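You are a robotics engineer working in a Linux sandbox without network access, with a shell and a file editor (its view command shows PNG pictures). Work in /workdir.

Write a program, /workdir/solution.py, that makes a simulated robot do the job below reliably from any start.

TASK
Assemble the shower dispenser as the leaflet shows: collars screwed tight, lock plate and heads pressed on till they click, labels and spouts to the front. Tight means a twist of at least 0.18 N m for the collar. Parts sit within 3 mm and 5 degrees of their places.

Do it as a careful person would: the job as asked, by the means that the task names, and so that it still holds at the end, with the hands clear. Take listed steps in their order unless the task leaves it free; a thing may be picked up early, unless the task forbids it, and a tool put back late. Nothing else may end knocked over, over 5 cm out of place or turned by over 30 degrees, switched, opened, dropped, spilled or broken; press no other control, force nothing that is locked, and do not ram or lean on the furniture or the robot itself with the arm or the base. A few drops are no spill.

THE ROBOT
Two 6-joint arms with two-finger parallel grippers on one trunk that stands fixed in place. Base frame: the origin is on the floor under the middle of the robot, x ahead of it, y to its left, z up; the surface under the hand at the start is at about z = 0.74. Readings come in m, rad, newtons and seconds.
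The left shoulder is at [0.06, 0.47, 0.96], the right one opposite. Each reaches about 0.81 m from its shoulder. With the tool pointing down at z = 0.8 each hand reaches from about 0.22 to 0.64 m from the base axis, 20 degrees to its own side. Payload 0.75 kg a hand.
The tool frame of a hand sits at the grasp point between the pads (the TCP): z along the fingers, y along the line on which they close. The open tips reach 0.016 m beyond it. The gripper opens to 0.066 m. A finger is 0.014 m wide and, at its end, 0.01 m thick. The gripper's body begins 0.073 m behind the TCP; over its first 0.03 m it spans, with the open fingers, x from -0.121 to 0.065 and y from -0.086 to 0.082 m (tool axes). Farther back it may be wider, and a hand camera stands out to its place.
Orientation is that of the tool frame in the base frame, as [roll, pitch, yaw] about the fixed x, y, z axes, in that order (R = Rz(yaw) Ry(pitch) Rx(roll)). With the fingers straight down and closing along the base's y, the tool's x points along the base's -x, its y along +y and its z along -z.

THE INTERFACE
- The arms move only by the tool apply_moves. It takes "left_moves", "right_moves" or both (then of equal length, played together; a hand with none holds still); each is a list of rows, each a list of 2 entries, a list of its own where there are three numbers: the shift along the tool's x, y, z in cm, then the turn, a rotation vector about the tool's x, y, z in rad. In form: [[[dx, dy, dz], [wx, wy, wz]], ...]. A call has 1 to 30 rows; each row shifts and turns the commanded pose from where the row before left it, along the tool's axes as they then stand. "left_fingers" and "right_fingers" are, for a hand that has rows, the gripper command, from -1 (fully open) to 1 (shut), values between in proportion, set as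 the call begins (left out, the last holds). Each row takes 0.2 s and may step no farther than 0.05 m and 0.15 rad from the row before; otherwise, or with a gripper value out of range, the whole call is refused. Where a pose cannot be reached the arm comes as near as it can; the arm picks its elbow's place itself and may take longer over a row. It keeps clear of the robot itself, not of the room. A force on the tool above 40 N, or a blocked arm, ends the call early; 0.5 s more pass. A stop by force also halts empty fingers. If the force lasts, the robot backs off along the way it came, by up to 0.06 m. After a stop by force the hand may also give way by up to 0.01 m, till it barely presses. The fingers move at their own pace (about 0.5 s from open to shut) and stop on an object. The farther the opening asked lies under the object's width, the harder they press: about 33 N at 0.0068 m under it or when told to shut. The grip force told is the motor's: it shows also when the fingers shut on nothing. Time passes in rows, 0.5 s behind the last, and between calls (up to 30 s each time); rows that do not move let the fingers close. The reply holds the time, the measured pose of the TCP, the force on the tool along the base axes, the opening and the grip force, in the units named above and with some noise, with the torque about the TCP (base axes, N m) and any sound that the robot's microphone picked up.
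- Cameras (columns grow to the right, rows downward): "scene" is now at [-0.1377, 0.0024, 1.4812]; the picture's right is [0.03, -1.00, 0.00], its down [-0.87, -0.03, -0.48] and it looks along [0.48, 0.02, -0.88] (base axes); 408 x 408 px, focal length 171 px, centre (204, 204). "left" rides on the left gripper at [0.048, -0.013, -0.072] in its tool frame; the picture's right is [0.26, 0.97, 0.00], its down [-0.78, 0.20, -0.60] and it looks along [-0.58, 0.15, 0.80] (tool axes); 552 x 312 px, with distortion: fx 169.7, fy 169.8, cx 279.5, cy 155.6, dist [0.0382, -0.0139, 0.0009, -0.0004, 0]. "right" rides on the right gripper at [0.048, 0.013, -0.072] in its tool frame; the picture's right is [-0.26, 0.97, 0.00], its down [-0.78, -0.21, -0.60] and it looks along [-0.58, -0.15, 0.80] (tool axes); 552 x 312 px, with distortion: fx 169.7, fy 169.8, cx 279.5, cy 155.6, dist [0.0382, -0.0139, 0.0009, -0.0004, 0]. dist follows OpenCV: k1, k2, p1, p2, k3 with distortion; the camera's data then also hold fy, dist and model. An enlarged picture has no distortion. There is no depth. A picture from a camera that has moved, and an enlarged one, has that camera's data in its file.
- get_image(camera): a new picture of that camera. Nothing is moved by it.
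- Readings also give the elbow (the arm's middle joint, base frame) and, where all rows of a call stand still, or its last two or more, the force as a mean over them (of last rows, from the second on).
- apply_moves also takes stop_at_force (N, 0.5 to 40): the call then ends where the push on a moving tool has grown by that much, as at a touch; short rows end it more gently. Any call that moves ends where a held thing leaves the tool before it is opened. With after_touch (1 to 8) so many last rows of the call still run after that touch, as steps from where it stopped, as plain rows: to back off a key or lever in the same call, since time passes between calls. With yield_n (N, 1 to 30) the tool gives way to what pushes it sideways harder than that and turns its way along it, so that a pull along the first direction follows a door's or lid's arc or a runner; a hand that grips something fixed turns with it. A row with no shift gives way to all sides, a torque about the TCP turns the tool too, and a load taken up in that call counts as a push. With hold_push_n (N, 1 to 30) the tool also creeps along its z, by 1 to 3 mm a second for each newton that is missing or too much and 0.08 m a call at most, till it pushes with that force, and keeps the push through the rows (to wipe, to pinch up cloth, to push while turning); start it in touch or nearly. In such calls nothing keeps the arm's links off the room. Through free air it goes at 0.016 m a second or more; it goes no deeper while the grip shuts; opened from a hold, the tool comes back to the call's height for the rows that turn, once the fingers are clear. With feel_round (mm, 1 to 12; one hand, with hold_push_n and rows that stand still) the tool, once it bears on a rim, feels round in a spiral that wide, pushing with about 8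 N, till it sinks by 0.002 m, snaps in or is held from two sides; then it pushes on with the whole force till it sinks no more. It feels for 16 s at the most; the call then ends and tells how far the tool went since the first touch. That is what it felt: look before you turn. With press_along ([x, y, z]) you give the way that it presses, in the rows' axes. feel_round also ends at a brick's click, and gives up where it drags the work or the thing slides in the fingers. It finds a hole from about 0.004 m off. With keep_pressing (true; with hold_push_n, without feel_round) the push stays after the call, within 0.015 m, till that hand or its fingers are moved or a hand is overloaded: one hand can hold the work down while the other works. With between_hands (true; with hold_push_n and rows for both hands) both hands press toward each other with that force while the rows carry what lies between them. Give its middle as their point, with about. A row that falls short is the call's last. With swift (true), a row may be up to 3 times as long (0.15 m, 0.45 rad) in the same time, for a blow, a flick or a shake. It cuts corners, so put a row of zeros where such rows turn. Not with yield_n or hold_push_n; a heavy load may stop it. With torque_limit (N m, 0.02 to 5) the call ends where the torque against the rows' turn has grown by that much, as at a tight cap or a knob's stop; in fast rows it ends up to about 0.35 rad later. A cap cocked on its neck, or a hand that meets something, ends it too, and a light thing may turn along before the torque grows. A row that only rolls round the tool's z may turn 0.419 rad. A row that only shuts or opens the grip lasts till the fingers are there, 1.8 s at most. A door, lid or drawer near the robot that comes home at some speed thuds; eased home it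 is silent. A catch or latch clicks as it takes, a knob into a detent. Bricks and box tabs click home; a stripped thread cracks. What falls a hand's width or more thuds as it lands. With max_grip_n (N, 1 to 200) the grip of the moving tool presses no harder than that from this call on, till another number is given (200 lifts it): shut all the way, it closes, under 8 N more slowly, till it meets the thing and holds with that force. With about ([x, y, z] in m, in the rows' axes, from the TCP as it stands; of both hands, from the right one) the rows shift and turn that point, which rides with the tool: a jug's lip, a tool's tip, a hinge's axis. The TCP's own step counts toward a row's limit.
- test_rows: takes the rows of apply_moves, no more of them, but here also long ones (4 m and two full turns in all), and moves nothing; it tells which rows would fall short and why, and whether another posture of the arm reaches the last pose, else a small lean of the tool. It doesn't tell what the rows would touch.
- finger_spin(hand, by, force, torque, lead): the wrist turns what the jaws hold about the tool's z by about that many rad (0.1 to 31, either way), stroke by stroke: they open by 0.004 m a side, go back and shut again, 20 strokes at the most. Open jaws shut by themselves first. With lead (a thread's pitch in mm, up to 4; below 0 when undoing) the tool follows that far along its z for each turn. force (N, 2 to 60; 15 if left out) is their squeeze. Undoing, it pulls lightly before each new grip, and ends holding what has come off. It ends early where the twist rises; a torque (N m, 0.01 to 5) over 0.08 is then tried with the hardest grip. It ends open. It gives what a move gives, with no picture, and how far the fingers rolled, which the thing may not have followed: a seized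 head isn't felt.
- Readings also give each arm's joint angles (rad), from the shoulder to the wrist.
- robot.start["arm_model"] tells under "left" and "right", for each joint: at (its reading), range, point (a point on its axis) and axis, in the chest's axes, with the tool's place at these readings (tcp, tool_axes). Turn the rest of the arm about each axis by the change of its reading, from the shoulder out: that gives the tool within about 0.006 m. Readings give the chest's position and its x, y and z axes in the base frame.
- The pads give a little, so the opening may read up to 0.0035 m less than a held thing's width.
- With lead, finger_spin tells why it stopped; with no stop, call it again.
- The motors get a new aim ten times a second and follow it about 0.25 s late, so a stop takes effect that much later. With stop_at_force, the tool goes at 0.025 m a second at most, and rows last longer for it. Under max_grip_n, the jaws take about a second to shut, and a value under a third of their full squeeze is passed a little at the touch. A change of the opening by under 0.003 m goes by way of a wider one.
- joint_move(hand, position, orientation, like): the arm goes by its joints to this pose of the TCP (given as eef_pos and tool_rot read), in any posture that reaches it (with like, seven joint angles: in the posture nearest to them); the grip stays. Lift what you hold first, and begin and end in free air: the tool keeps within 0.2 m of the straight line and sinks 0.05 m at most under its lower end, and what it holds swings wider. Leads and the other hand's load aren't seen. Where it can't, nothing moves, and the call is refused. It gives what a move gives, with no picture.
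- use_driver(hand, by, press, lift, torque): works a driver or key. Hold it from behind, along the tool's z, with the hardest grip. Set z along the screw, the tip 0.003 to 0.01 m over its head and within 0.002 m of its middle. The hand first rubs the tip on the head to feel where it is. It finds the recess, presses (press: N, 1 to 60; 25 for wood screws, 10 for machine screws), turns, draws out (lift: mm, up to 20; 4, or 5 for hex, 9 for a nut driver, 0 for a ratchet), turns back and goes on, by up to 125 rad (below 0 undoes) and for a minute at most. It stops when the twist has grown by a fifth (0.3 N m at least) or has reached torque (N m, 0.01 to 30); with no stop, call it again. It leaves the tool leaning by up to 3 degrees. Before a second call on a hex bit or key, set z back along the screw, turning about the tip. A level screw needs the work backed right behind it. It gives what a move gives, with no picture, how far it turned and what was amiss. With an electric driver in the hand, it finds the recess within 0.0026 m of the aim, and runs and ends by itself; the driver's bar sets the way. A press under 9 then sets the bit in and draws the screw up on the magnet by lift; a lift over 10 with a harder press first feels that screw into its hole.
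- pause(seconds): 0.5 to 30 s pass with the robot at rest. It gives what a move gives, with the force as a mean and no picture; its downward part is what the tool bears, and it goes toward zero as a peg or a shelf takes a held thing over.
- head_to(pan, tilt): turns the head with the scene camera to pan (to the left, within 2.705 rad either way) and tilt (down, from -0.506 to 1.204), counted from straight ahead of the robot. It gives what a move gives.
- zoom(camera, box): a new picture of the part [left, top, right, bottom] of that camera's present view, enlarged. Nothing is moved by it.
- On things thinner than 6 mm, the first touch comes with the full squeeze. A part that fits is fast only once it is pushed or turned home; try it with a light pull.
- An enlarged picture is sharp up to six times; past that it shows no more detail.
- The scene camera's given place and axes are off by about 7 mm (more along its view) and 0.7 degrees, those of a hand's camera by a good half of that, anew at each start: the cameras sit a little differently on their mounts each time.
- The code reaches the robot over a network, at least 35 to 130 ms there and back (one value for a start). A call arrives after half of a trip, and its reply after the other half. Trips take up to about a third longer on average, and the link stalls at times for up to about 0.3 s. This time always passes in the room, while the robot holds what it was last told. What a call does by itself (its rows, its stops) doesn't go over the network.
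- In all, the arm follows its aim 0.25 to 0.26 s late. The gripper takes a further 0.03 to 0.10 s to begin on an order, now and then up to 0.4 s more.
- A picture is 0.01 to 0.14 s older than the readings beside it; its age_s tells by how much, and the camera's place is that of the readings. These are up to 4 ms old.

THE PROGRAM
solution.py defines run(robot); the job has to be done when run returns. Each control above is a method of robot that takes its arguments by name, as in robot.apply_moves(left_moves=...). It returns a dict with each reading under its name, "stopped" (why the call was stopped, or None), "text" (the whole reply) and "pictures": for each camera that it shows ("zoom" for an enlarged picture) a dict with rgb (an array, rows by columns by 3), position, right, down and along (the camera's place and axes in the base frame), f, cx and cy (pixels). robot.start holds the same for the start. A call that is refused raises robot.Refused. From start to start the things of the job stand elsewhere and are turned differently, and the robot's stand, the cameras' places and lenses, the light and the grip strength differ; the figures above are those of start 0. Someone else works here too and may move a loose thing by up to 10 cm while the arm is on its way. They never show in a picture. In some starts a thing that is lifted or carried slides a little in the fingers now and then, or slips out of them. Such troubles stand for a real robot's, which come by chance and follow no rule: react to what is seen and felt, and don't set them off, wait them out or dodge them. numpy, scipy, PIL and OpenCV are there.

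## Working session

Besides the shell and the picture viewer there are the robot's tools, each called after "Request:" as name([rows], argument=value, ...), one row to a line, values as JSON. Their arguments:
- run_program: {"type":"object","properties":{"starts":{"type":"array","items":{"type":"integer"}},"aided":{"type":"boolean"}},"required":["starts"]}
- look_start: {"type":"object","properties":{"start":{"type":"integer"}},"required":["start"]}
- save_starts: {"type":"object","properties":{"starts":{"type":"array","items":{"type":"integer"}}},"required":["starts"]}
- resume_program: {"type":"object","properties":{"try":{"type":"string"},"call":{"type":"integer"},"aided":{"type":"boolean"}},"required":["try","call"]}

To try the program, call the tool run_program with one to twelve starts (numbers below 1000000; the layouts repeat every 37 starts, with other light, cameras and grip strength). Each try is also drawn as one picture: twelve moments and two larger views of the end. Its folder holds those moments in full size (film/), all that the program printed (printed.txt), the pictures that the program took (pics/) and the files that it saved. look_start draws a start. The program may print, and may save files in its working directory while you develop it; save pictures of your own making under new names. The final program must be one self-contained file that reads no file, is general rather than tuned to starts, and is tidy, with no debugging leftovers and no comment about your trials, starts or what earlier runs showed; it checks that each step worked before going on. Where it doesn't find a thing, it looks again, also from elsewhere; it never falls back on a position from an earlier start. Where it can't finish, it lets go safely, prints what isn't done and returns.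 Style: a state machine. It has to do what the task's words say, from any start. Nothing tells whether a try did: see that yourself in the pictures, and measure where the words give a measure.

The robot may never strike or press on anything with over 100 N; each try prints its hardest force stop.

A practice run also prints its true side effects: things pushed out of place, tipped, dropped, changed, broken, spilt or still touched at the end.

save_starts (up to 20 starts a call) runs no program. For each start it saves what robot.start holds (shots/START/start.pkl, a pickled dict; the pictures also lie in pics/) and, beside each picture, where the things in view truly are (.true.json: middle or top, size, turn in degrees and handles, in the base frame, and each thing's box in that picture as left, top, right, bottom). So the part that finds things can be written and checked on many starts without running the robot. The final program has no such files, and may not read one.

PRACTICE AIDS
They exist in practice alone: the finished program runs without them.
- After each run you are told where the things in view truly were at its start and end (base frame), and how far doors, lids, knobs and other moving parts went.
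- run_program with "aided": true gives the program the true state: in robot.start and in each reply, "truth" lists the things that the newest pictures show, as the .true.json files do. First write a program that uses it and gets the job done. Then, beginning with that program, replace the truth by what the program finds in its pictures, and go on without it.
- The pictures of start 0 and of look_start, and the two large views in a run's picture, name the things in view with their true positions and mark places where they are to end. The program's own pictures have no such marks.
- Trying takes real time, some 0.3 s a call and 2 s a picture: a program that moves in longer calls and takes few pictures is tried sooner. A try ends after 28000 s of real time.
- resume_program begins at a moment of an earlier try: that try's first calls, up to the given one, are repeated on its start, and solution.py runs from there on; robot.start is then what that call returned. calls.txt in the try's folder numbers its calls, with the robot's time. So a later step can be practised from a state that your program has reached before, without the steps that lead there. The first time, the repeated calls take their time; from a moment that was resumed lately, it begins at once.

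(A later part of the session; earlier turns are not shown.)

```bash
cd /workdir && cat src/a_geom.py src/b_view.py
```

```text
from itertools import permutations, product

import numpy as np
import cv2
from scipy.linalg import block_diag
from scipy.spatial import ConvexHull
from scipy.spatial.transform import Rotation

# ---------------------------------------------------------------- rigid motions (4 x 4 matrices; m, rad)

MM = 0.001
DEG = np.pi / 180
X, Y, Z = np.eye(3)
RANDOM = np.random.default_rng(0)


def vec(*values):
    return np.array(values, float)


def dot(a, b):
    return np.einsum('...i,...i', a, b)


def length(v):
    return np.sqrt(dot(v, v))


def unit(v):
    return v / np.maximum(length(v), 1e-12)[..., None]


def turn(rotvecs):
    rotvecs = np.array(rotvecs, float)
    return Rotation.from_rotvec(rotvecs.reshape(-1, 3)).as_matrix().reshape(rotvecs.shape + (3,))


def rotvec(R):
    return Rotation.from_matrix(R.reshape(-1, 3, 3)).as_rotvec().reshape(R.shape[:-1])


def frame(R=np.eye(3), p=(0, 0, 0)):
    T = np.zeros(np.broadcast_shapes(np.shape(R)[:-2], np.shape(p)[:-1]) + (4, 4))
    T[..., :3, :3], T[..., :3, 3], T[..., 3, 3] = R, p, 1
    return T


def shift(x=0.0, y=0.0, z=0.0):
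    return frame(p=np.stack(np.broadcast_arrays(x, y, z), -1))


def spin(axis, angle):
    return frame(turn(np.multiply.outer(angle, axis)))


def inv(T):
    R = np.swapaxes(T[..., :3, :3], -1, -2)
    return frame(R, -(R @ T[..., :3, 3:])[..., 0])


def carry(T, points):
    """Points taken through one pose, or through each of an array of poses."""
    if T.ndim == 2:
        return np.asarray(points) @ T[:3, :3].T + T[:3, 3]
    return points @ np.swapaxes(T[..., :3, :3], -1, -2) + T[..., None, :3, 3]


def nudged(T, step):
    """A pose shifted and turned about its own origin by a six-vector, given in the outer axes."""
    return frame(turn(step[..., 3:]) @ T[..., :3, :3], T[..., :3, 3] + step[..., :3])


def offset(A, B):
    """The six-vector by which A is nudged to B."""
    R = B[..., :3, :3] @ np.swapaxes(A[..., :3, :3], -1, -2)
    return np.concatenate([B[..., :3, 3] - A[..., :3, 3], rotvec(R)], -1)


def wrap(angle, period=2 * np.pi):
    return (angle + period / 2) % period - period / 2


def heading(T):
    return np.arctan2(T[..., 1, 0], T[..., 0, 0])


def lean(T):
    return np.arccos(np.clip(T[..., 2, 2], -1, 1))


def spread(*deviations):
    """A covariance from deviations in mm (three) and degrees (three)."""
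    return np.diag((vec(*deviations) * np.repeat([MM, DEG], 3)) ** 2)


def scatter(covariance, count):
    return RANDOM.standard_normal((count, 6)) @ np.linalg.cholesky(covariance).T


# ---------------------------------------------------------------- shapes: sampled edges and convex solids


class Solid:
    def __init__(self, corners):
        self.corners = corners
        self.planes = np.unique(np.round(ConvexHull(corners).equations, 7), axis=0)
        self.middle = (corners.min(0) + corners.max(0)) / 2
        self.radius = length(corners - self.middle).max()

    def span(self, starts, rays, grow=0.0):
        """Where the lines start + t * ray enter and leave; they miss where the first is the greater."""
        normals = self.planes[:, :3]
        rate = normals @ np.atleast_2d(rays).T + 1e-9
        at = (grow - normals @ np.atleast_2d(starts).T - self.planes[:, 3:]) / rate
        return np.where(rate < 0, at, -np.inf).max(0), np.where(rate > 0, at, np.inf).min(0)


class Shape:
    """A rigid thing, given in mm. Each edge sample has a point, a tangent, two axes across it, in those axes the
    normals of the faces that meet there, a rounding radius, a side (for round flanks) and its edge's number."""

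    def __init__(self, pitch=2.0):
        self.pitch = pitch
        self.table = np.zeros((0, 19), np.float32)
        self.solids = []

    def add(self, P, T, N1, N2, radius=0.0, side=0):
        n, number = len(P), self.table[-1, -1] + 1 if len(self.table) else 0
        U = unit(np.cross(T, vec(0.48, 0.6, 0.64)))
        V = np.cross(T, U)
        vectors = [np.broadcast_to(c, (n, 3)) for c in (P * MM, T, U, V)]
        numbers = [np.broadcast_to(c, n) for c in (dot(N1, U), dot(N1, V), dot(N2, U), dot(N2, V), radius * MM, side, number)]
        self.table = np.vstack([self.table, np.column_stack(vectors + numbers)]).astype(np.float32)

    def line(self, a, b, n1=Z, n2=Z, radius=0.0, side=0):
        a, b = vec(*a), vec(*b)
        n = max(3, int(length(b - a) / self.pitch + 0.5))
        s = (np.arange(n) + 0.5) / n
        if np.ndim(radius):
            radius = radius[0] + s * (radius[1] - radius[0])
        self.add(a + s[:, None] * (b - a), unit(b - a), n1, n2, radius, side)

    def loop(self, corners, normal=Z):
        for a, b in zip(corners, np.roll(corners, 1, 0)):
            self.line(a, b, normal, normal)

    def ring(self, x, y, z, r, up=1, out=1, radius=0.0):
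        n = max(16, int(2 * np.pi * r / self.pitch + 0.5))
        for quarter in np.array_split(2 * np.pi * (np.arange(n) + 0.5) / n, 4):
            radial = np.c_[np.cos(quarter), np.sin(quarter), 0 * quarter]
            P = vec(x, y, z - up * radius) + (r - out * radius) * radial
            self.add(P, np.cross(Z, radial), up * Z, out * radial, radius)

    def solid(self, corners):
        self.solids.append(Solid(np.asarray(corners, float) * MM))

    def box(self, lo, hi, radius=0.0, edges='tbv'):
        """Edges: t on top, b at the bottom, v upright."""
        ends = np.array([lo, hi], float)
        core = ends + [[radius], [-radius]]
        for k in range(3):
            i, j = (k + 1) % 3, (k + 2) % 3
            for si, sj in np.ndindex(2, 2):
                a, b = core.copy()
                a[i] = b[i] = core[si, i]
                a[j] = b[j] = core[sj, j]
                if ('v' if k == 2 else 't' if a[2] == core[1, 2] else 'b') in edges:
                    self.line(a, b, np.eye(3)[i] * (2 * si - 1), np.eye(3)[j] * (2 * sj - 1), radius)
        ends += [[0.35 * radius], [-0.35 * radius]]
        self.solid([ends[list(corner), [0, 1, 2]] for corner in np.ndindex(2, 2, 2)])

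    def drum(self, x, y, r, z0, z1, radius=0.0, edges='tbv', top=None):
        """An upright cylinder, or a cone where the top's radius is given."""
        top = r if top is None else top
        if 't' in edges:
            self.ring(x, y, z1, top, 1, radius=radius)
        if 'b' in edges:
            self.ring(x, y, z0, r, -1, radius=radius)
        if 'v' in edges:
            for side in (1, -1):
                self.line((x, y, z0 + radius), (x, y, z1 - radius), radius=(r, top), side=side)
        cut = 0.35 * radius
        self.solid([[x + (q - cut) * np.cos(t), y + (q - cut) * np.sin(t), z]
                    for q, z in ((r, z0 + cut), (top, z1 - cut)) for t in np.arange(12) * np.pi / 6])

    def outline(self, eye, index=slice(None)):
        """Points and tangents of the edges as an eye (or each of many eyes) sees them, and which of them face it."""
        table, eye = self.table[index], eye.astype(np.float32)
        P, T, U, V = np.split(table[:, :12], 4, 1)
        u1, v1, u2, v2, radius, side = table[:, 12:18].T
        u, v = eye @ U.T - dot(P, U), eye @ V.T - dot(P, V)
        far = np.hypot(u, v) + 1e-9
        s = np.minimum(radius / far, 1)
        out = np.where(side != 0, side, np.sign(u * (v1 + v2) - v * (u1 + u2))) * np.sqrt(1 - s * s)
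        P = P + (radius / far * (s * u - out * v))[..., None] * U + (radius / far * (s * v + out * u))[..., None] * V
        a, b = u * u1 + v * v1 - radius, u * u2 + v * v2 - radius
        return P, T, np.where(side != 0, s < 0.9, np.where(radius > 0, a * b < 0, (a > 0) | (b > 0)))

    def ranges(self, eye, rays, grow):
        """How far each ray from an eye goes till it meets one of the solids, grown by so much."""
        far = np.full(len(rays), 9.0)
        to = np.array([solid.middle for solid in self.solids]) - eye
        radii = np.array([solid.radius for solid in self.solids]) + 2 * abs(grow)
        close = (to @ rays.T) ** 2 > (dot(to, to) - radii ** 2)[:, None]
        for k in np.flatnonzero(close.any(1)):
            enter, leave = self.solids[k].span(eye, rays[close[k]], grow)
            far[close[k]] = np.minimum(far[close[k]], np.where(np.maximum(enter, 0) < leave, enter, 9.0))
        return far

    def outside(self, P):
        """How far each point lies outside the solids (below zero: inside)."""
        flat = P.reshape(-1, 3).T
        depths = [(solid.planes[:, :3] @ flat + solid.planes[:, 3:]).max(0) for solid in self.solids]
        return np.min(depths, 0).reshape(P.shape[:-1])

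    def corners(self):
        return np.vstack([solid.corners for solid in self.solids])


class Body:
    """A shape with a pose, in the world or riding on another body."""

    def __init__(self, shape=None, local=np.eye(4), parent=None, blur=-0.3 * MM):
        self.shape, self.local, self.parent = shape, local, parent
        self.blur = blur

    @property
    def pose(self):
        return self.base @ self.local

    @property
    def base(self):
        return np.eye(4) if self.parent is None else self.parent.pose

    def rides(self, other):
        return self is other or (self.parent is not None and self.parent.rides(other))

    def attach(self, parent):
        pose, self.parent = self.pose, parent
        self.local = inv(self.base) @ pose
# ---------------------------------------------------------------- pictures, and the fitting of bodies to them


def sample(image, uv):
    flat = np.asarray(uv, np.float32).reshape(-1, 2)
    padded = np.zeros((len(flat) // 1024 + 1, 1024, 2), np.float32)
    padded.reshape(-1, 2)[:len(flat)] = flat
    out = cv2.remap(image, padded, None, cv2.INTER_LINEAR, borderMode=cv2.BORDER_REPLICATE)
    return out.reshape(-1, *image.shape[2:])[:len(flat)].reshape(*np.shape(uv)[:-1], *image.shape[2:])


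def grain(image, faint):
    """The direction of the edges at each pixel as a doubled angle, about of unit length where they are clear."""
    gx, gy = (np.atleast_3d(cv2.Sobel(image, cv2.CV_32F, i, 1 - i, scale=1 / 8)) for i in (1, 0))
    xx, xy, yy = (gx * gx).sum(2), (gx * gy).sum(2), (gy * gy).sum(2)
    return np.dstack([xx - yy, 2 * xy]) / (xx + yy + faint ** 2)[..., None]


def doubled(direction):
    """The doubled angle of the normal to a direction in the picture."""
    x, y = direction[..., 0], direction[..., 1]
    return np.stack([y * y - x * x, -2 * x * y], -1) / (x * x + y * y + 1e-12)[..., None]


def ranges(bodies, eye, rays):
    """How far each ray from an eye goes till it meets one of the bodies."""
    far = np.full(len(rays), 9.0)
    for body in bodies:
        pose = body.pose
        far = np.minimum(far, body.shape.ranges((eye - pose[:3, 3]) @ pose[:3, :3], rays @ pose[:3, :3], body.blur))
    return far


class View:
    """One picture with its lens; the camera is a body whose axes are right, down and along."""

    def __init__(self, picture, camera):
        self.camera = camera
        self.rgb = np.ascontiguousarray(picture['rgb'], np.uint8)
        self.size = vec(*self.rgb.shape[1::-1])
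        self.f = vec(picture['f'], picture.get('fy', picture['f']))
        self.c = vec(picture['cx'], picture['cy']) - 0.5
        self.dist = vec(*picture.get('dist', np.zeros(5)))
        axes = np.array([picture['right'], picture['down'], picture['along']], float).T
        self.told = frame(turn(rotvec(axes)), picture['position'])
        self.smooth = cv2.GaussianBlur(self.rgb.astype(np.float32), (0, 0), 0.7)
        self.maps = {}

    def pixels(self, Q):
        """Where points, given in the camera's axes, show."""
        depth = np.maximum(Q[..., 2], 1e-3)
        x, y = Q[..., 0] / depth, Q[..., 1] / depth
        if self.dist.any():
            k1, k2, p1, p2, k3 = self.dist.tolist()
            r2 = np.minimum(x * x + y * y, 4.0)
            k = 1 + r2 * (k1 + r2 * (k2 + r2 * k3))
            x, y = x * k + 2 * p1 * x * y + p2 * (r2 + 2 * x * x), y * k + p1 * (r2 + 2 * y * y) + 2 * p2 * x * y
        (fx, fy), (cx, cy) = self.f.tolist(), self.c.tolist()
        return np.stack([x * fx + cx, y * fy + cy], -1)

    def project(self, P):
        return self.pixels(carry(inv(self.camera.pose), P))

    def rays(self, uv):
        K = np.array([[self.f[0], 0, self.c[0]], [0, self.f[1], self.c[1]], [0, 0, 1]])
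        q = cv2.undistortPoints(np.asarray(uv, float).reshape(-1, 1, 2), K, self.dist).reshape(-1, 2)
        return unit(np.c_[q, np.ones(len(q))]) @ self.camera.pose[:3, :3].T

    def holds(self, uv, border=3):
        half = (self.size - 1) / 2
        return (np.abs(uv[..., 0] - half[0]) < half[0] - border) & (np.abs(uv[..., 1] - half[1]) < half[1] - border)

    def sees(self, P, bodies):
        """Which points of the world lie in the picture and behind none of the bodies."""
        Q = carry(inv(self.camera.pose), P)
        seen = self.holds(self.pixels(Q)) & (length(Q[:, :2]) < 1.9 * Q[:, 2])
        eye = self.camera.pose[:3, 3]
        seen[seen] = length(P[seen] - eye) < ranges(bodies, eye, unit(P[seen] - eye))
        return seen

    def edges(self, blur):
        if 'edges' not in self.maps:
            self.maps['edges'] = grain(np.log(self.smooth + 25), 0.05)
        if blur not in self.maps:
            self.maps[blur] = cv2.GaussianBlur(self.maps['edges'], (0, 0), blur) * max(1.0, blur / 1.5)
        return self.maps[blur]

    def find_edges(self, uv, normal, reach):
        """Looks along each normal for the likeliest edge: how far off it is (px) and how clear (0 to 1)."""
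        n = int(np.ceil(reach.max())) + 2
        steps = np.arange(-n, n + 1.0)
        line = uv[:, None] + steps[:, None] * normal[:, None]
        along = 1.5 * np.c_[normal[:, 1], -normal[:, 0]][:, None]
        profile = sum(sample(self.smooth, line + k * along) for k in (-1, 0, 1)) / 3
        rise = (profile[:, 2:] - profile[:, :-2]) / 2
        slope = length(rise)
        left, mid, right = slope[:, :-2], slope[:, 1:-1], slope[:, 2:]
        place = steps[2:-2] + np.clip((left - right) / (2 * np.minimum(left - 2 * mid + right, -1e-9)), -0.5, 0.5)
        contrast = length(rise[:, 1:-1] / (profile[:, 2:-2] + 25))
        clear = contrast ** 2 / (contrast ** 2 + 0.04 ** 2)
        merit = ((mid >= left) & (mid > right)) * clear * contrast ** 0.3 * np.exp(-(place / reach[:, None]) ** 2)
        best = np.arange(len(uv)), merit.argmax(1)
        return place[best], clear[best] * (merit[best] > 0)


class Trace:
    """The edge samples of some bodies that one view shows, a few pixels apart."""

    def __init__(self, view, bodies, blockers, apart=4):
        self.view, self.bodies = view, bodies
        eye = view.camera.pose[:3, 3]
        self.index = [slice(None)] * len(bodies)
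        P, T, facing, owner, edge = self.points()
        number = np.concatenate([np.arange(len(body.shape.table)) for body in bodies])
        keep = np.flatnonzero(facing & (np.abs(dot(unit(P - eye), T)) < 0.985) & view.sees(P, []))
        cell = (view.project(P[keep]) // apart) @ vec(1, 1000)
        keep = keep[np.unique(edge[keep] * 1e6 + cell, return_index=True)[1]]
        keep = np.sort(keep[view.sees(P[keep], blockers)])
        self.index = [number[keep[owner[keep] == k]] for k in range(len(bodies))]
        self.owner, self.edge = owner[keep], np.unique(edge[keep], return_inverse=True)[1]
        self.count = len(keep)

    def points(self):
        parts = []
        for k, (body, index) in enumerate(zip(self.bodies, self.index)):
            pose = body.pose
            P, T, facing = body.shape.outline(carry(inv(pose), self.view.camera.pose[:3, 3]), index)
            edge = body.shape.table[index, -1] + 1000 * k
            parts.append((carry(pose, P), T @ pose[:3, :3].T, facing, np.full(len(P), k), edge))
        return [np.concatenate(column) for column in zip(*parts)]

    def project(self):
        """Sets the samples' places, their normals in the picture, and how they move along those."""
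        self.P, T = self.points()[:2]
        self.uv = self.view.project(self.P)
        slopes = np.stack([self.view.project(self.P + 1e-5 * axis) - self.uv for axis in (X, Y, Z)], -1) / 1e-5
        along = unit(np.einsum('nij,nj->ni', slopes, T))
        self.normal = np.c_[-along[:, 1], along[:, 0]]
        self.pull = np.einsum('ni,nij->nj', self.normal, slopes)

    def sense(self, mover):
        """For each sample: 1 if it moves with a body, -1 if the camera does, 0 if both or neither do."""
        return vec(*[body.rides(mover) for body in self.bodies])[self.owner] - self.view.camera.rides(mover)

    def jacobian(self, mover):
        R = mover.base[:3, :3]
        arms = self.P - mover.pose[:3, 3]
        return self.sense(mover)[:, None] * np.c_[self.pull @ R, np.cross(arms, self.pull) @ R]


def trace_all(views, bodies, blockers, apart=4):
    traces = [Trace(view, bodies, blockers, apart) for view in views]
    return [trace for trace in traces if trace.count]


def fit(views, bodies, blockers, priors, reaches=(2.0, 1.4, 1.0, 0.7, 0.5, 0.4, 0.4)):
    """Moves the bodies named in priors (body: (pose, covariance)) till the edges of all bodies lie on those of
    the pictures, which are sought within each of the reaches (mm) in turn. Gives the covariance of each."""
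    weight = block_diag(*[np.linalg.inv(covariance) for _, covariance in priors.values()])
    for k, reach in enumerate(reaches):
        if k % 4 == 0:
            traces = trace_all(views, bodies, blockers)
        A = weight.copy()
        b = weight @ np.concatenate([offset(body.local, pose) for body, (pose, _) in priors.items()])
        for trace in traces:
            trace.project()
            scale = length(trace.pull) * MM
            window = np.clip(reach * (scale + 1.5), 1.3, 9)
            off, clear = trace.view.find_edges(trace.uv, trace.normal, window)
            w = clear / (1 + (2 * off / window) ** 2) ** 2
            w /= 0.4 ** 2 + np.bincount(trace.edge, w)[trace.edge] * (0.2 ** 2 + (0.15 * scale) ** 2)
            J = np.hstack([trace.jacobian(body) for body in priors])
            A += J.T @ (J * w[:, None])
            b += J.T @ (w * off)
        for body, step in zip(priors, np.linalg.solve(A, b).reshape(-1, 6)):
            body.local = nudged(body.local, step)
    covariance = np.linalg.inv(A)
    return {body: covariance[6 * k:6 * k + 6, 6 * k:6 * k + 6] for k, body in enumerate(priors)}


def support(views, bodies, blockers, evenly=False):
    """The share of the bodies' visible edges that the pictures bear out, and the number of samples seen. Taken evenly,
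    it is low unless edges of all directions are borne out, so that a mere stripe does not pass for a part."""
    marks, ways = [np.zeros(0)], [np.zeros((0, 2))]
    for trace in trace_all(views, bodies, blockers):
        trace.project()
        near = 0.8 + 0.25 * length(trace.pull) * MM
        off, clear = trace.view.find_edges(trace.uv, trace.normal, 2 * near)
        ways.append(doubled(trace.normal[:, ::-1] * (1, -1)))
        along = dot(unit(sample(trace.view.edges(0.7), trace.uv + off[:, None] * trace.normal)), ways[-1])
        marks.append(np.sqrt(clear) * np.exp(-(off / near) ** 4) * (along > 0.6))
    marks, angles = np.concatenate(marks), np.arange(8) * np.pi / 4
    share = marks.sum() / (len(marks) + 5)
    if evenly:
        weights = np.maximum(np.vstack(ways) @ [np.cos(angles), np.sin(angles)] + 0.3, 0)
        share = min(share, 1.25 * np.min((marks @ weights + 3 * share) / (weights.sum(0) + 3)))
    return share, len(marks)


def scan(view, group, poses, blur):
    """How well the edges of a group of bodies agree at the best of many poses of the first (of nearly one turn),
    and that pose."""
    usual = poses[len(poses) // 2]
    bodies = [Body(body.shape, usual @ inv(group[0].pose) @ body.pose) for body in group]
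    P, T = Trace(view, bodies, bodies, 6).points()[:2]
    ways = doubled(view.project(P + MM * T) - view.project(P))
    uv = view.pixels(carry((inv(view.camera.pose) @ poses @ inv(usual)).astype(np.float32), P.astype(np.float32)))
    merit = np.einsum('nmi,mi,nm->n', sample(view.edges(blur), uv), ways, view.holds(uv)) / (len(P) + 10)
    return merit.max(), poses[merit.argmax()]


def climb(merit, trials, vary, keep, children):
    """Keeps the best trials and lets each give way to the best of its children."""
    parents = trials[np.argsort(-merit(trials))[:keep]]
    brood = vary(np.repeat(parents, children, 0))
    brood[::children] = parents
    best = merit(brood).reshape(len(parents), children).argmax(1)
    return brood[np.arange(len(parents)) * children + best]


def seek(views, bodies, blockers, mover, covariance):
    """Tries many poses of one body within a covariance, and leaves it at the one whose edges agree best."""
    traces = trace_all(views, bodies, blockers, 7)
    for trace in traces:
        trace.project()
    J = np.vstack([np.zeros((1, 6))] + [trace.jacobian(mover) for trace in traces])
    moved = np.count_nonzero(J.any(1))
    if moved < 8:
        return
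    H, weight = J.T @ J / moved, np.linalg.inv(covariance)
    start, base, back = mover.local, mover.base, inv(mover.pose)

    def merit(steps):
        move = base @ nudged(start, steps) @ back
        total = -0.006 * np.sum(steps @ weight * steps, 1)
        for trace in traces:
            view, pick = trace.view, np.flatnonzero(trace.sense(mover))[::moved // 250 + 1]
            to_camera = inv(view.camera.pose) @ (inv(move) if view.camera.rides(mover) else move)
            uv = view.pixels(carry(to_camera.astype(np.float32), trace.P[pick].astype(np.float32)))
            ways = doubled(trace.normal[pick, ::-1] * (1, -1))
            total += np.einsum('nmi,mi->n', sample(view.edges(blur), uv), ways) * (moved // 250 + 1) / moved
        return total

    wide = np.sqrt(np.trace(H @ covariance))
    steps = np.vstack([np.zeros(6), scatter(1.5 * covariance, int(np.clip(20 * wide ** 2, 60, 3000)))])
    for pixels, keep in ((6, 40), (4, 24), (3, 16), (2, 10), (1.4, 6), (1, 4), (0.7, 2)):
        if pixels < 1.2 * max(wide, 1):
            blur = float(np.clip(round(0.7 * pixels), 1, 4))
            near = np.linalg.inv(4 * weight + H * 6 / pixels ** 2)
            steps = climb(merit, steps, lambda s: s + scatter(near, len(s)), keep, 30)
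    mover.local = nudged(start, steps[merit(steps).argmax()])
```

```bash
cd /workdir && cat src/c_arm.py src/d_arm.py
```

```text
# ---------------------------------------------------------------- the arms' kinematics

DOWN = np.diag([-1.0, 1.0, -1.0])
UPPER_ARM, UPPER_BEND, FOREARM, HAND = np.hypot(0.3, 0.06), np.arctan2(0.06, 0.3), 0.3, 0.2
JOINT_LOW = vec(-2.6, -1.2, 0.36, -2.8, 0.3, -2.98)
JOINT_HIGH = vec(2.6, 1.19, 2.75, 2.8, 2.12, 2.98)
JOINT_AXES = (2, 1, 1, 2, 1, 2)
LINKS = np.array([[0, 0, 0], [0.06, 0, 0.3], [0, 0, FOREARM], [0, 0, 0], [0, 0, 0], [0, 0, HAND]])


def about(axis, angle):
    """Rotation matrices about a coordinate axis, for any array of angles."""
    i, j = (axis + 1) % 3, (axis + 2) % 3
    R = np.zeros(np.shape(angle) + (3, 3))
    R[..., axis, axis] = 1
    R[..., i, i] = R[..., j, j] = np.cos(angle)
    R[..., j, i] = np.sin(angle)
    R[..., i, j] = -R[..., j, i]
    return R


def forward(q):
    """The tool's pose from the shoulder, and each joint's place and axis, for any array of postures."""
    R, p = np.eye(3), np.zeros(q.shape[:-1] + (3,))
    places, axes = [], []
    for j, axis in enumerate(JOINT_AXES):
        R = R @ about(axis, q[..., j])
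        places.append(p)
        axes.append(R[..., axis])
        p = p + R @ LINKS[j]
    return frame(R, p), np.stack(places, -2), np.stack(axes, -2)


def backward(T):
    """The postures for tool poses given from the shoulder, and how far inside the joints' limits they lie."""
    wrist = T[..., :3, 3] - HAND * T[..., :3, 2]
    far = length(wrist)
    bend = np.arccos(np.clip((far ** 2 - UPPER_ARM ** 2 - FOREARM ** 2) / (2 * UPPER_ARM * FOREARM), -1, 1))
    swing = np.arctan2(wrist[..., 1], wrist[..., 0])
    lift = (np.arccos(wrist[..., 2] / far) - UPPER_BEND
            - np.arctan2(FOREARM * np.sin(bend), UPPER_ARM + FOREARM * np.cos(bend)))
    elbow = bend + UPPER_BEND
    R = np.swapaxes(about(2, swing) @ about(1, lift + elbow), -1, -2) @ T[..., :3, :3]
    q = np.stack([swing, lift, elbow, np.arctan2(R[..., 1, 2], R[..., 0, 2]),
                  np.arccos(np.clip(R[..., 2, 2], -1, 1)), np.arctan2(R[..., 2, 1], -R[..., 2, 0])], -1)
    return q, (np.minimum(q - JOINT_LOW, JOINT_HIGH - q) * vec(1, 3, 1, 1, 1, 1)).min(-1)
# ---------------------------------------------------------------- one arm: where it truly is, and how to move it

STILL = [[0.0, 0.0, 0.0], [0.0, 0.0, 0.0]]
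OPEN = 66 * MM
STIFFNESS = vec(260, 260, 260, 60, 80, 20)


class Trouble(Exception):
    """A step did not work out."""


class Drift:
    """How far the tool lies from where the motors read it: a Gaussian process over the arm's postures, made of
    offsets of the mount, the joints and the tool, of sag, and of a local rest."""

    SIZES = np.r_[[9 * MM] * 3, [0.7 * DEG] * 3, [0.5 * DEG] * 6, [3 * MM] * 3, [2.5 * DEG] * 3, [1.5 * DEG] * 3]
    LOCAL = spread(1.5, 1.5, 1.5, 0.5, 0.5, 0.5)

    def __init__(self):
        self.postures, self.errors, self.noise = np.zeros((0, 6)), np.zeros((0, 6)), []
        self.basis, self.weights, self.precision = np.zeros((0, len(self.SIZES))), np.zeros(0), np.zeros((0, 0))

    def terms(self, q):
        T, places, axes = forward(q)
        R, p = T[..., :3, :3], T[..., :3, 3]
        eye, zero = np.broadcast_to(np.eye(3), R.shape), np.zeros(R.shape)
        joints = np.concatenate([np.cross(axes, p[..., None, :] - places), axes], -1)
        Rt = np.swapaxes(R, -1, -2)
        rows = [np.concatenate([eye, zero], -1), np.concatenate([np.cross(eye, p[..., None, :]), eye], -1), joints,
                np.concatenate([Rt, zero], -1), np.concatenate([zero, Rt], -1),
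                joints[..., [1, 2, 4], :] * joints[..., [1, 2, 4], 2:3]]
        return np.swapaxes(np.concatenate(rows, -2), -1, -2) * self.SIZES

    def kinship(self, q):
        return np.exp(-length((q[..., None, :] - self.postures) * vec(1, 1, 1, 0.6, 0.6, 0.4)) / 0.7)

    def learn(self, q, error, noise):
        """The newest sighting is taken at its word, as the things around were placed by it too."""
        self.postures, self.errors = np.vstack([self.postures, q])[-60:], np.vstack([self.errors, error])[-60:]
        self.noise = [older + self.LOCAL * 0.004 for older in self.noise[-59:]] + [noise]
        self.basis = np.vstack(self.terms(self.postures))
        K = self.basis @ self.basis.T + np.kron(self.kinship(self.postures), self.LOCAL)
        K += block_diag(*self.noise[:-1], 0.02 * noise)
        self.precision = np.linalg.inv(K)
        self.weights = self.precision @ self.errors.ravel()

    def mean(self, q):
        return (self.terms(q) @ (self.basis.T @ self.weights)
                + self.kinship(q) @ self.weights.reshape(-1, 6) @ self.LOCAL)

    def doubt(self, q):
        terms = self.terms(q)
        link = terms @ self.basis.T + np.kron(self.kinship(q), self.LOCAL)
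        return terms @ terms.T + 1.02 * self.LOCAL - link @ self.precision @ link.T


class Arm:
    """Poses are those of the real tool in the board's frame; postures are what the motors read."""

    def __init__(self, robot, side):
        self.robot, self.side = robot, side
        self.sign = 1 if side == 'left' else -1
        chest = frame(np.array(robot.start['chest axes']).T, robot.start['chest position'])
        self.shoulder = shift(*carry(chest, robot.start['arm_model'][side]['point'][1]))
        self.mount = self.shoulder
        self.parking = backward(frame(turn(self.sign * 20 * DEG * Z) @ DOWN, (0.14, self.sign * 0.11, 0.16)))[0]
        self.drift = Drift()
        self.tool = Body()
        self.camera = Body(parent=self.tool)
        self.fingers = [Body(finger_shape(k), parent=self.tool, blur=2 * MM) for k in (-1, 1)]
        self.calibrated, self.attempts, self.mountings = False, 0, []
        self.shut, self.held_width, self.clicks = False, 0.0, 0
        self.read(robot.start)
        self.aim = self.q
        self.camera.local = inv(self.told) @ View(robot.start['pictures'][side], None).told

    def read(self, reply):
        R = Rotation.from_euler('xyz', reply[self.side + '_tool_rot']).as_matrix()
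        self.locate(frame(R, reply[self.side + '_eef_pos']))
        self.width = reply[self.side + '_width']
        for finger, k in zip(self.fingers, (-1, 1)):
            finger.local = shift(y=k * self.width / 2)
        self.reply = reply

    def read_camera(self, told):
        """The camera's place in a picture is a later reading of the tool's pose than that of the last move."""
        self.mountings.append(inv(self.told) @ told)
        first = self.mountings[0]
        self.locate(told @ inv(nudged(first, np.median(offset(first, np.array(self.mountings)), 0))))

    def locate(self, told):
        self.told = told
        self.q = backward(inv(self.shoulder) @ told)[0]
        self.tool.local = self.pose()

    @property
    def parked(self):
        return np.abs(self.q - self.parking).max() < 0.1

    @property
    def twist(self):
        """The torque against a clockwise turn about the fingers' axis."""
        return -self.told[:3, 2] @ self.reply[self.side + '_moment']

    def pose(self, q=None):
        q = self.q if q is None else q
        return self.mount @ nudged(forward(q)[0], self.drift.mean(q))

    def posture(self, T, rounds=3):
        T = inv(self.mount) @ T
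        q, room = backward(T)
        for _ in range(rounds):
            q, room = backward(nudged(T, -self.drift.mean(q)))
        return q, room

    @staticmethod
    def play(q):
        """Half the band in which friction holds each joint still; the shoulder's grows with its load."""
        reach = length(forward(q)[0][:2, 3])
        return vec(1.8, 26 * reach, 6.0, 2.0, 3.2, 2.0) * 1e-3

    def follow(self, path, width=None, touch=False, wait=0, **options):
        """Plays a list of postures. Each joint is aimed beyond its goal by its play, so that it gets there.
        Where the tool may touch something, all that is left of the way is counted as wound up in the joints."""
        aims, start, last, slack = [self.aim], self.q, self.q, self.aim - self.q
        for q in path:
            moves = np.abs(q - last) > 0.8e-3
            slack = np.where(moves, np.sign(q - last) * self.play(q), slack)
            if len(aims) == 1 and len(path) > 1:
                aims.append(last + slack)
            last = np.where(moves, q, last)
            aims.append(last + slack)
        rows = self.rows(aims) + [STILL] * wait
        for i in range(0, len(rows), 30):
            if self.call(rows[i:i + 30], width, **options)['stopped']:
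                return False
        self.aim = aims[-1]
        if not touch:
            play = self.play(self.q)
            self.aim = self.q + np.where(np.abs(self.q - start) > 2.5e-3, slack, np.clip(self.aim - self.q, -play, play))
        return True

    @staticmethod
    def rows(aims):
        aims = np.vstack(aims[:1] + [np.linspace(a, b, int(np.abs(b - a).max() / 0.5) + 2)[1:] for a, b in zip(aims, aims[1:])])
        rows, poses = [], forward(aims)[0]
        for A, B in zip(poses, poses[1:]):
            step = offset(np.eye(4), inv(A) @ B)
            n = int(max(length(step[:3]) / 0.049, length(step[3:]) / 0.148)) + 1
            rows += [[(100 / n * turn(-step[3:] * i / n) @ step[:3]).tolist(), (step[3:] / n).tolist()] for i in range(n)]
        return rows

    def call(self, rows, width=None, **options):
        options[self.side + '_moves'] = rows
        if width is not None:
            options[self.side + '_fingers'] = float(np.clip(1 - 2 * width / OPEN, -1, 1))
            self.shut, self.held_width = width == 0, 0.0
        self.read(self.robot.apply_moves(**options))
        heard = self.reply['text'].partition('heard:')[2].partition('\n')[0]
        self.clicks += 'snap' in heard or 'click' in heard
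        if self.reply['stopped']:
            self.aim = self.q
        if self.width < self.held_width - 3.5 * MM:
            self.held_width = self.width
            raise Trouble('the part has slipped in the %s hand' % self.side)
        return self.reply

    def grip(self, width):
        """Shuts the fingers, and tells whether they hold something of that width."""
        self.call([STILL] * 4, 0.0, max_grip_n=200)
        self.held_width = self.width
        return abs(self.width - width + 1.5 * MM) < 4 * MM

    def open(self, width):
        self.call([STILL] * 3, width)

    def line(self, goal, step=8 * MM):
        """The postures along a straight way from here to a pose."""
        here = self.pose()
        way = offset(here, goal)
        n = int(max(length(way[:3]) / step, length(way[3:]) / 0.1)) + 1
        return self.posture(nudged(here, way * np.arange(1, n + 1)[:, None] / n))

    def glide(self, goal, **options):
        path, play = self.line(goal)
        if play.min() < -0.05 or np.abs(np.diff(np.vstack([self.q, path]), axis=0)).max() > 0.7:
            return False
        return self.follow(path, **options)

    def press(self, most):
        """Presses straight down, harder and harder, till something clicks; then eases off. Tells whether it did."""
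        clicks, start = self.clicks, self.q
        tool, places, axes = forward(start)
        give = -np.cross(axes, tool[:3, 3] - places)[:, 2] / STIFFNESS
        for force in np.arange(6, most, 4):
            if self.clicks > clicks or length(vec(*self.reply[self.side + '_ft_force'])) > 32:
                break
            if not self.follow([start + force * give], touch=True, wait=1):
                break
        self.call(self.rows([self.aim, self.q]))
        self.aim = self.q
        return self.clicks > clicks

    def miss(self, goal, point=(0, 0, 0)):
        """What is left to go: the shift of a point that rides with the tool, and the turn."""
        here = self.pose()
        return carry(goal, point) - carry(here, point), offset(here, goal)[3:]

    def settle(self, goal, point=(0, 0, 0), across=1.0 * MM, height=1.5 * MM, angle=0.8 * DEG, tries=8):
        for _ in range(tries):
            away, askew = self.miss(goal, point)
            if length(away[:2]) < across and abs(away[2]) < height and length(askew) < angle:
                return True
            q, room = self.posture(goal)
            if room < -0.08 or not self.follow([q]):
                return False
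        return False
```

```bash
cd /workdir && cat src/e_models.py src/f_things.py
```

```text
# ---------------------------------------------------------------- what things look like (mm)
# The board's frame has its origin on the board under the bracket's middle; the dispenser's front faces -x.

BOARD = vec(-85, -390, 225, 390)
TABLE_Z = -10
POCKETS = {'green': 64, 'blue': 0, 'orange': -64}
POST_Y, POST_TOP = 108, 101
FLOOR, RIM, NECK_TOP = 8, 31.8, 106
RACK_X, RACK_YS, RACK_TOP = 170, (180, 240, 300), 94
PEG_X, PEG_YS, PEG_TOP = 160, (-215, -275, -335), 12
COLLAR_YS = (-195, -255, -315)
PLATE_REST = (165, -30, 14)


def board_shape():
    s = Shape(2.5)
    x0, y0, x1, y1 = BOARD + vec(6, 6, -6, -6)
    s.loop([(x0, y0, 0), (x1, y0, 0), (x1, y1, 0), (x0, y1, 0)])
    s.box((*BOARD[:2], TABLE_Z), (*BOARD[2:], -2), edges='')
    s.box((RACK_X - 25, 145.5, RACK_TOP - 7.3), (RACK_X + 25, 334.5, RACK_TOP), edges='tb')
    for y in (145.5, 327.3):
        s.box((RACK_X - 25, y, 0), (RACK_X + 25, y + 7.2, RACK_TOP - 7.3), edges='v')
    for y in (-100, 40):
        s.box((130, y - 5, 0), (200, y + 5, PLATE_REST[2]), edges='tv')
    for y in PEG_YS:
        s.drum(PEG_X, y, 8.6, 0, PEG_TOP, edges='tv')
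        s.drum(PEG_X, y, 3.5, PEG_TOP, 20, edges='')
    return s


def bracket_shape():
    s = Shape(2.0)
    s.box((-34.1, -119.3, 0), (34.1, 119.3, 7.8), edges='t')
    s.box((-28.5, -93.5, FLOOR), (28.5, 93.5, RIM), edges='tv')
    for y in POCKETS.values():
        s.loop([(-26, y - 26, RIM), (26, y - 26, RIM), (26, y + 26, RIM), (-26, y + 26, RIM)])
    for y in (-POST_Y, POST_Y):
        s.drum(0, y, 5.8, FLOOR, POST_TOP, edges='tv')
        s.drum(0, y, 2.9, POST_TOP, 108, edges='v')
        s.drum(0, y, 2.9, 108, 112, top=1.3, edges='tv')
    return s


def shelf_shape():
    """The robot's own base plate, in the base frame."""
    s = Shape(6.0)
    s.line((177, -450, 835), (177, 450, 835))
    s.box((-100, -750, 790), (177, 750, 835), edges='')
    return s


def leaflet_shape():
    s = Shape(5.0)
    foot, slope = vec(-96, 0, 0), vec(134, 0, 265)
    front = unit(np.cross(slope, Y))
    for share in (0, 0.47, 0.9, 1):
        s.line(foot + share * slope - 205 * Y, foot + share * slope + 205 * Y, front, front)
    for y in (-210, -100, 0, 100, 210):
        s.line(foot + y * Y, foot + 0.9 * slope + y * Y, front, front)
    s.solid([corner + y * Y for corner in (foot, foot + slope, -foot) for y in (-210, 210)])
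    return s


def bottle_shape():
    s = Shape(2.0)
    s.box((-25, -25, 0), (25, 25, 92), radius=3.9)
    s.drum(0, 0, 12, 92, NECK_TOP, edges='tv')
    s.ring(0, 0, NECK_TOP, 8.4, out=-1)
    return s


def pump_shape():
    s = Shape(1.0)
    s.drum(0, 0, 11.5, 0, 1.9, edges='tb')
    s.drum(0, 0, 5.95, 1.9, 19, edges='tv')
    s.drum(0, 0, 3.8, 19, 30.1, edges='tv')
    s.drum(0, 0, 3.8, 30.1, 32, edges='t', top=2.7)
    s.drum(0, 0, 7.5, -26.5, 0, edges='bv')
    s.drum(0, 0, 2.5, -88, -26.5, edges='bv')
    return s


def collar_shape():
    s = Shape(1.0)
    s.drum(0, 0, 15.95, 0, 16)
    s.ring(0, 0, 13, 15.95)
    s.ring(0, 0, 16, 6.7, out=-1)
    return s


def plate_shape():
    s = Shape(1.5)
    s.box((-23, -119, 0), (23, 119, 5))
    for y, r in [(y, 17.15) for y in POCKETS.values()] + [(-POST_Y, 3.3), (POST_Y, 3.3)]:
        s.ring(0, y, 5, r, out=-1)
    return s


def head_shape():
    s = Shape(1.0)
    s.drum(0, 0, 12, 9, 21, radius=1.4)
    s.drum(0, 0, 7.9, 0, 9, edges='bv')
    s.box((-40, -4, 13.4), (-10, 4, 19.7), radius=0.8)
    return s


def finger_shape(side):
    """In the tool's axes, from the plane of the finger's pad."""
    s = Shape(1.0)
    inner, back, flank = -side * Y, unit(vec(0, 50 * side, 16.1)), unit(vec(50, 0, 12.1))
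    for k in (-1, 1):
        s.line((5.55 * k, 0.42 * side, 16), (14.73 * k, 3.0 * side, -25), inner, flank * (k, 1, 1))
        s.line((5.55 * k, 1.85 * side, 16), (14.73 * k, 18.1 * side, -25), back, flank * (k, 1, 1))
        s.line((0, 1.6 * side, -2.75), (5.36 * k, 3.0 * side, -25), inner, inner)
    s.line((-5.55, 0.42 * side, 16), (5.55, 0.42 * side, 16), inner, Z)
    sections = ((5.55, 0.42, 1.85, 16), (16.7, 3.6, 21.7, -34), (30, 3.6, 50, -75))
    for pair in (sections[:2], sections[1:]):
        s.solid([(k * x, side * y, z) for x, *ys, z in pair for y in ys for k in (-1, 1)])
    return s
# ---------------------------------------------------------------- the loose parts, and how to find one in pictures


def ramp(value, low, high):
    return np.clip((value - low) / (high - low), 0, 1)


def tint(view, colour):
    """How much each pixel has one of the parts' colours, judged against the colour of the board's mat."""
    if colour not in view.maps:
        r, g, b = np.moveaxis(np.log(view.smooth + 6) - np.log(view.mat + 6).astype(np.float32), 2, 0)
        pale = ramp(np.hypot(r - g - 0.15, b - g + 0.1), 0.4, 0.25)
        view.maps[colour] = {
            'green': lambda: ramp(2 * g - r - b, 0.25, 0.6) * ramp(g - r, 0.05, 0.2),
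            'blue': lambda: ramp(b - r, 0.4, 0.65) * ramp(b - g, 0.1, 0.25),
            'orange': lambda: ramp(r - b, 0.9, 1.25) * ramp(r, -0.3, 0.1) * ramp(r - g, 0.95, 0.8),
            'white': lambda: ramp(r + g + b, 0.3, 1.2) * pale,
            'black': lambda: ramp(r + g + b, -0.3, -1.3) * pale}[colour]().astype(np.float32)
    return view.maps[colour]


def tinted_edges(view, colour, blur):
    if (colour, blur) not in view.maps:
        own = cv2.GaussianBlur(grain(tint(view, colour), 0.12), (0, 0), blur) * max(1.0, blur / 1.5)
        view.maps[colour, blur] = 0.6 * view.edges(blur) + 0.4 * own
    return view.maps[colour, blur]


def ground(P):
    """The height of the board or the table under each point."""
    (x0, y0, x1, y1), x, y = BOARD * MM, P[..., 0], P[..., 1]
    return np.where((x > x0) & (x < x1) & (y > y0) & (y < y1), 0, TABLE_Z * MM)


def around(radius, heights, count=6, phase=0.0):
    angles = phase + np.arange(count) * 2 * np.pi / count
    return np.array([(radius * np.cos(a), radius * np.sin(a), z) for z in heights for a in angles]) * MM


class Kind:
    """A kind of part. Its core is a few points that show its colour; rests are the ways it can lie (turns about
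    its x and y in degrees), stands those in which it can be set down; homes are the holders it may be in; it
    looks the same after a turn by its period."""

    def __init__(self, name, shape, core, rests, stands, period, homes=()):
        self.name, self.shape, self.core, self.period = name, shape, core, period
        self.rests, self.stands = (frame(turn(np.array([(a, b, 0) for a, b in turns]) * DEG)) for turns in (rests, stands))
        self.homes = [shift(*vec(*place) * MM) for place in homes]
        corners = shape.corners()
        self.hull = corners[ConvexHull(corners).vertices]
        self.skin = np.vstack([self.hull[::len(self.hull) // 16 + 1], shape.table[::len(shape.table) // 40, :3]])
        self.bounds = np.array([corners.min(0), corners.max(0)])
        self.middle = self.bounds.mean(0)
        self.radius = length(corners - self.middle).max()

    def grounded(self, poses):
        P = carry(poses, self.hull)
        return shift(z=(ground(P) - P[..., 2]).max(-1)) @ poses

    def centre(self, poses):
        return poses[..., :3, :3] @ self.middle + poses[..., :3, 3]

    def turned(self, poses, rotvecs):
        """Poses turned about the part's middle."""
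        return nudged(poses @ shift(*self.middle), np.concatenate([0 * rotvecs, rotvecs], -1)) @ shift(*-self.middle)


BOTTLE = Kind('bottle', bottle_shape(), np.vstack([around(28, (7, 85), 4, np.pi / 4), around(9, (99,), 3)]),
              [(0, 0)] * 3 + [(90, 0)] * 3 + [(a, b) for a in (15, 35, 50, 65, 78) for b in (-15, 0, 15)],
              [(0, 0), (90, 0), (-90, 0), (0, 90), (0, -90)], np.pi / 2)
PUMP = Kind('pump', pump_shape(), np.vstack([around(7, (1,), 4), around(0, (-20, -8, 10, 16, 26), 1)]),
            [(96, 0), (83, 0), (60, 0), (40, 0)], [(96, 0)], 0, [(RACK_X, y, RACK_TOP) for y in RACK_YS])
COLLAR = Kind('collar', collar_shape(), around(12, (14,), 8),
              [(0, 0)] * 3 + [(180, 0), (90, 0), (25, 0)], [(0, 0), (90, 0)], 0, [(-5, y, 0) for y in COLLAR_YS])
PLATE = Kind('plate', plate_shape(), np.array([(x, y, 4) for x in (-15, 15) for y in (-110, -90, -32, 32, 90, 110)]) * MM,
             [(0, 0), (0, 0), (4, 0), (9, 0), (0, 18)], [(0, 0)], np.pi, [PLATE_REST])
HEAD = Kind('head', head_shape(), np.vstack([around(8, (16,), 5), np.array([(x, 0, 17) for x in (-18, -26, -34)]) * MM]),
            [(0, 0), (0, 0), (0, -21), (0, -21), (20, -10), (-20, -10), (0, 30), (60, 0), (-60, 0), (100, 0), (-100, 0),
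             (180, 0)], [(0, 0), (90, 0), (-90, 0)], 2 * np.pi, [(PEG_X, y, PEG_TOP) for y in PEG_YS])


PLAY = spread(0.7, 0.7, 0.4, 0.5, 0.5, 1)


class Thing(Body):
    def __init__(self, kind, colour):
        super().__init__(kind.shape, kind.homes[len(kind.homes) // 2] if kind.homes else np.eye(4))
        self.kind, self.colour = kind, colour
        self.name = colour + ' ' + kind.name if kind is BOTTLE else kind.name
        self.found = self.sure = self.fast = False
        self.seat = None
        self.doubt = spread(20, 20, 20, 20, 20, 20)
        self.credit = 0.0
        self.faces = np.zeros(4)
        self.mishaps, self.eyes = {}, []

    @property
    def centre(self):
        return self.kind.centre(self.pose)

    @property
    def held(self):
        return self.parent is not None and self.seat is None

    def prior(self):
        """Where the part is expected on what carries it, and how closely. In a seat it only stirs within the play."""
        if self.seat and self.seat.done:
            return nudged(self.local, 0.05 * offset(self.local, self.seat.middle())), 0.9 * self.doubt + 0.1 * PLAY
        return self.local, self.doubt + spread(0.3, 0.1 if self.held else 0.3, 0.3, 0.3, 0.4, 0.3)

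    def labelled(self):
        """Whether it is known which side has the label, if any; the part's axes are turned to have it in front."""
        if self.kind is not BOTTLE:
            return True
        k = self.faces.argmax()
        others = np.delete(self.faces, k)
        if (self.faces[k] > 0 and others.max() <= 0) or (self.faces[k] >= 0 and others.max() < 0):
            self.local, self.faces = self.local @ spin(Z, k * np.pi / 2), np.roll(self.faces, -k)
            return True
        return False


class Clues:
    """What one view tells of a part within some distance of a point: how far off the known bodies are at each
    pixel, where the part's colour stands out, and the rays through those pixels that no known body accounts for."""

    def __init__(self, view, thing, blockers, near, within):
        self.view, self.thing = view, thing
        self.eye = view.camera.pose[:3, 3]
        v, u = np.mgrid[1:view.rgb.shape[0]:3, 1:view.rgb.shape[1]:3]
        rays = view.rays(np.c_[u.ravel(), v.ravel()])
        far = ranges(blockers, self.eye, rays).reshape(u.shape).astype(np.float32)
        self.far = cv2.erode(far, np.ones((3, 3))) + 8 * MM
        way = (self.eye[2] - 10 * MM) / np.maximum(-rays[:, 2], 0.05)
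        close = length((self.eye + rays * way[:, None] - near)[:, :2]) < within
        colour = tint(view, thing.colour)[v, u]
        size = thing.kind.radius * view.f[0] / length(self.eye - near) / 3
        self.colour = np.clip(1.4 * (colour - 0.9 * cv2.GaussianBlur(colour, (0, 0), min(size, 30))), 0, 1)
        self.rays = rays[close & (self.far.ravel() > way) & (self.colour.ravel() > 0.35)]
        self.some = RANDOM.permutation(self.rays)[:30].astype(np.float32)

    def shown(self, Q):
        uv = self.view.pixels(Q)
        return uv, self.view.holds(uv) & (length(Q) < sample(self.far, (uv - 1) / 3))

    def guesses(self, count):
        """Resting poses that put some point of the part's core on one of the rays."""
        kind = self.thing.kind
        rays = RANDOM.choice(self.rays, count)
        rest = spin(Z, RANDOM.uniform(-np.pi, np.pi, count)) @ RANDOM.choice(kind.rests, count)
        anchor = (rest[:, :3, :3] @ RANDOM.choice(kind.core, count)[..., None])[..., 0]
        height = anchor[:, 2] - (rest[:, 2, :3] @ kind.hull.T).min(1)
        spots = np.zeros((count, 3))
        for _ in range(2):
            spots = self.eye + rays * ((height + ground(spots) - self.eye[2]) / np.minimum(rays[:, 2], -0.05))[:, None]
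        return kind.grounded(frame(p=spots - anchor) @ rest)

    def colouring(self, local):
        """How far the part has its colour at each pose (in the camera's axes); a bottle also has to cover the rays."""
        kind = self.thing.kind
        uv, shown = self.shown(carry(local, kind.core.astype(np.float32)))
        merit = 0.35 * dot(sample(self.colour, (uv - 1) / 3), shown) / (shown.sum(1) + 1.5)
        if kind is BOTTLE:
            rays = np.moveaxis(self.some @ self.view.camera.pose[:3, :3] @ local[:, :3, :3], 2, 0) + 1e-9
            low, high = ((bound - inv(local)[:, :3, 3]).T[..., None] / rays for bound in kind.bounds)
            merit += 0.4 * np.sum(np.minimum(low, high).max(0) < np.maximum(low, high).min(0), 1) / (len(self.some) + 1)
        return merit

    def edging(self, local, blur):
        """How well the picture's edges run along the part's at each pose."""
        shape, view = self.thing.shape, self.view
        P, T, facing = shape.outline(inv(local)[:, :3, 3], np.linspace(0, len(shape.table) - 1, 90).astype(int))
        uv, shown = self.shown(carry(local, P))
        ways = doubled(view.pixels(carry(local, P + 0.5 * MM * T)) - uv)
        pixels = blur * view.f[0] / np.median(length(local[:, :3, 3]))
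        edges = tinted_edges(view, self.thing.colour, float(np.clip(round(2 * pixels) / 2, 1, 6)))
        shown &= facing
        return dot(dot(sample(edges, uv), ways), shown) / (0.7 * shown.sum(1) + 0.3 * facing.sum(1) + 3)


def likeness(clues, poses, blur=None):
    """A quick measure of how well each of many poses fits the pictures: by colour, and with a blur (m) by edges."""
    total, weights = np.zeros((2, len(poses)))
    for clue in clues:
        local = (inv(clue.view.camera.pose) @ poses).astype(np.float32)
        middle = clue.thing.kind.centre(local)
        weight = clue.view.holds(clue.view.pixels(middle), 10) * clue.view.f[0] / length(middle)
        some = np.flatnonzero(weight)
        if len(some):
            total[some] += weight[some] * (clue.colouring(local[some]) + (clue.edging(local[some], blur) if blur else 0))
        weights += weight
    return total / (weights + 0.05 * weights.max() + 1e-9)


def refine(thing, views, blockers, covariance, search=False):
    """Fits a part to the pictures from its present pose, and tells how well they bear it out (0 to 1)."""
    start, blockers = thing.local, blockers + [thing]
    if search:
        seek(views, [thing], blockers, thing, covariance)
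    thing.doubt = fit(views, [thing], blockers, {thing: (start, covariance)})[thing]
    return credit(thing, views, blockers)


def relocate(mover, views, blockers, covariance):
    """Tries a pose farther off for a body with all that rides on it, and keeps it if it fits clearly better."""
    start, group = mover.local, [body for body in blockers if body.rides(mover)]
    before = support(views, group, blockers)[0]
    if before < 0.8:
        seek(views[-1:], group, blockers, mover, covariance)
        fit(views, group, blockers, {mover: (start, covariance)})
        if support(views, group, blockers)[0] > before + 0.06:
            return True
    mover.local = start
    return False


def credit(thing, views, blockers):
    others = [body for body in blockers if body is not thing]
    share, count = support(views, [thing], others + [thing], evenly=True)
    whole = sum(trace.count for trace in trace_all(views, [thing], [thing]))
    core = carry(thing.pose, thing.kind.core)
    colour = np.concatenate([sample(tint(view, thing.colour), view.project(core[view.sees(core, others)])) for view in views])
    return share * (0.7 + 0.3 * ramp(colour.sum() / (len(colour) + 0.5), 0.1, 0.6)) * min(1, 2.2 * count / (whole + 20)) ** 0.5


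def intrudes(kind, poses, bodies):
    """Whether a part at each pose would reach into one of the bodies."""
    points = carry(poses, np.vstack([kind.core, kind.middle]))
    inside = np.zeros(len(poses), bool)
    for body in bodies:
        inside |= body.shape.outside(carry(inv(body.pose), points)).min(1) < -1.0 * MM
    return inside


def hunt(thing, views, blockers, near, within):
    """Seeks a part lying loose within some distance of a point. Gives some poses, each with its credit."""
    kind = thing.kind
    clues = [Clues(view, thing, blockers, near, within) for view in views]
    most = max(len(clue.rays) for clue in clues)
    if most < 2:
        return []
    clues = [clue for clue in clues if len(clue.rays) > 0.1 * most]
    poses = np.concatenate([clue.guesses(int(5000 * len(clue.rays) / most)) for clue in clues])
    poses = poses[np.argsort(-likeness(clues, poses) - 0.12 * RANDOM.random(len(poses)))[:2000]]

    def vary(poses):
        steps = RANDOM.standard_normal((len(poses), 6)) * size
        steps[:, 3:] *= 1.2 / kind.radius
        steps[:, 3:5] *= RANDOM.random((len(poses), 1)) < 0.4
        return kind.grounded(frame(p=steps[:, :3]) @ kind.turned(poses, steps[:, 3:]))

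    for size, keep in ((5, 80), (3.5, 50), (2.5, 30), (1.8, 20), (1.2, 14), (0.8, 10)):
        size *= np.sqrt(kind.radius / 0.06) * MM
        poses = poses[~intrudes(kind, poses, blockers)]
        if not len(poses):
            return []
        poses = climb(lambda trials: likeness(clues, trials, 0.6 * size), poses, vary, keep, 20)
    results, tried, before = [], [], (thing.local, thing.doubt)
    for pose in poses[np.argsort(-likeness(clues, poses, 0.6 * size))]:
        if len(tried) < 4 and not any(apart(kind, pose, other) < 2 * MM for other in tried):
            tried.append(pose)
            thing.local = pose
            merit = refine(thing, showing(views, thing.centre), blockers, spread(4, 4, 1, 3, 3, 6))
            results.append((merit * (1 - 0.6 * intrudes(kind, thing.local[None], blockers)[0]), thing.local))
    thing.local, thing.doubt = before
    return results


def showing(views, point):
    return [view for view in views if view.holds(view.project(point), -20)] or views[:1]


def aligned(kind, pose, like):
    """Of the poses in which a part looks the same, the one nearest to another."""
    R = pose[:3, :3].T @ like[:3, :3]
    angle = np.arctan2(R[1, 0] - R[0, 1], R[0, 0] + R[1, 1])
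    return pose @ spin(Z, angle - wrap(angle, kind.period) if kind.period else angle)


def apart(kind, A, B):
    """How far a part's farthest corner lies between two poses."""
    return length(carry(aligned(kind, A, B), kind.hull) - carry(B, kind.hull)).max()


def on_holder(thing, views, blockers, home):
    """The credit and the pose of a part if it is in a holder, turned as fits best."""
    before, views = (thing.local, thing.doubt), showing(views, home[:3, 3])
    if thing.kind is HEAD:
        poses = home @ spin(Z, np.arange(0, 360, 5) * DEG)
        clues = [Clues(view, thing, blockers, home[:3, 3], 0.1) for view in views]
        home = poses[likeness(clues, poses, 1.2 * MM).argmax()]
    thing.local = home
    result = refine(thing, views, blockers, spread(1, 1, 0.5, 1, 1, 3), search=True), thing.local
    thing.local, thing.doubt = before
    return result
```

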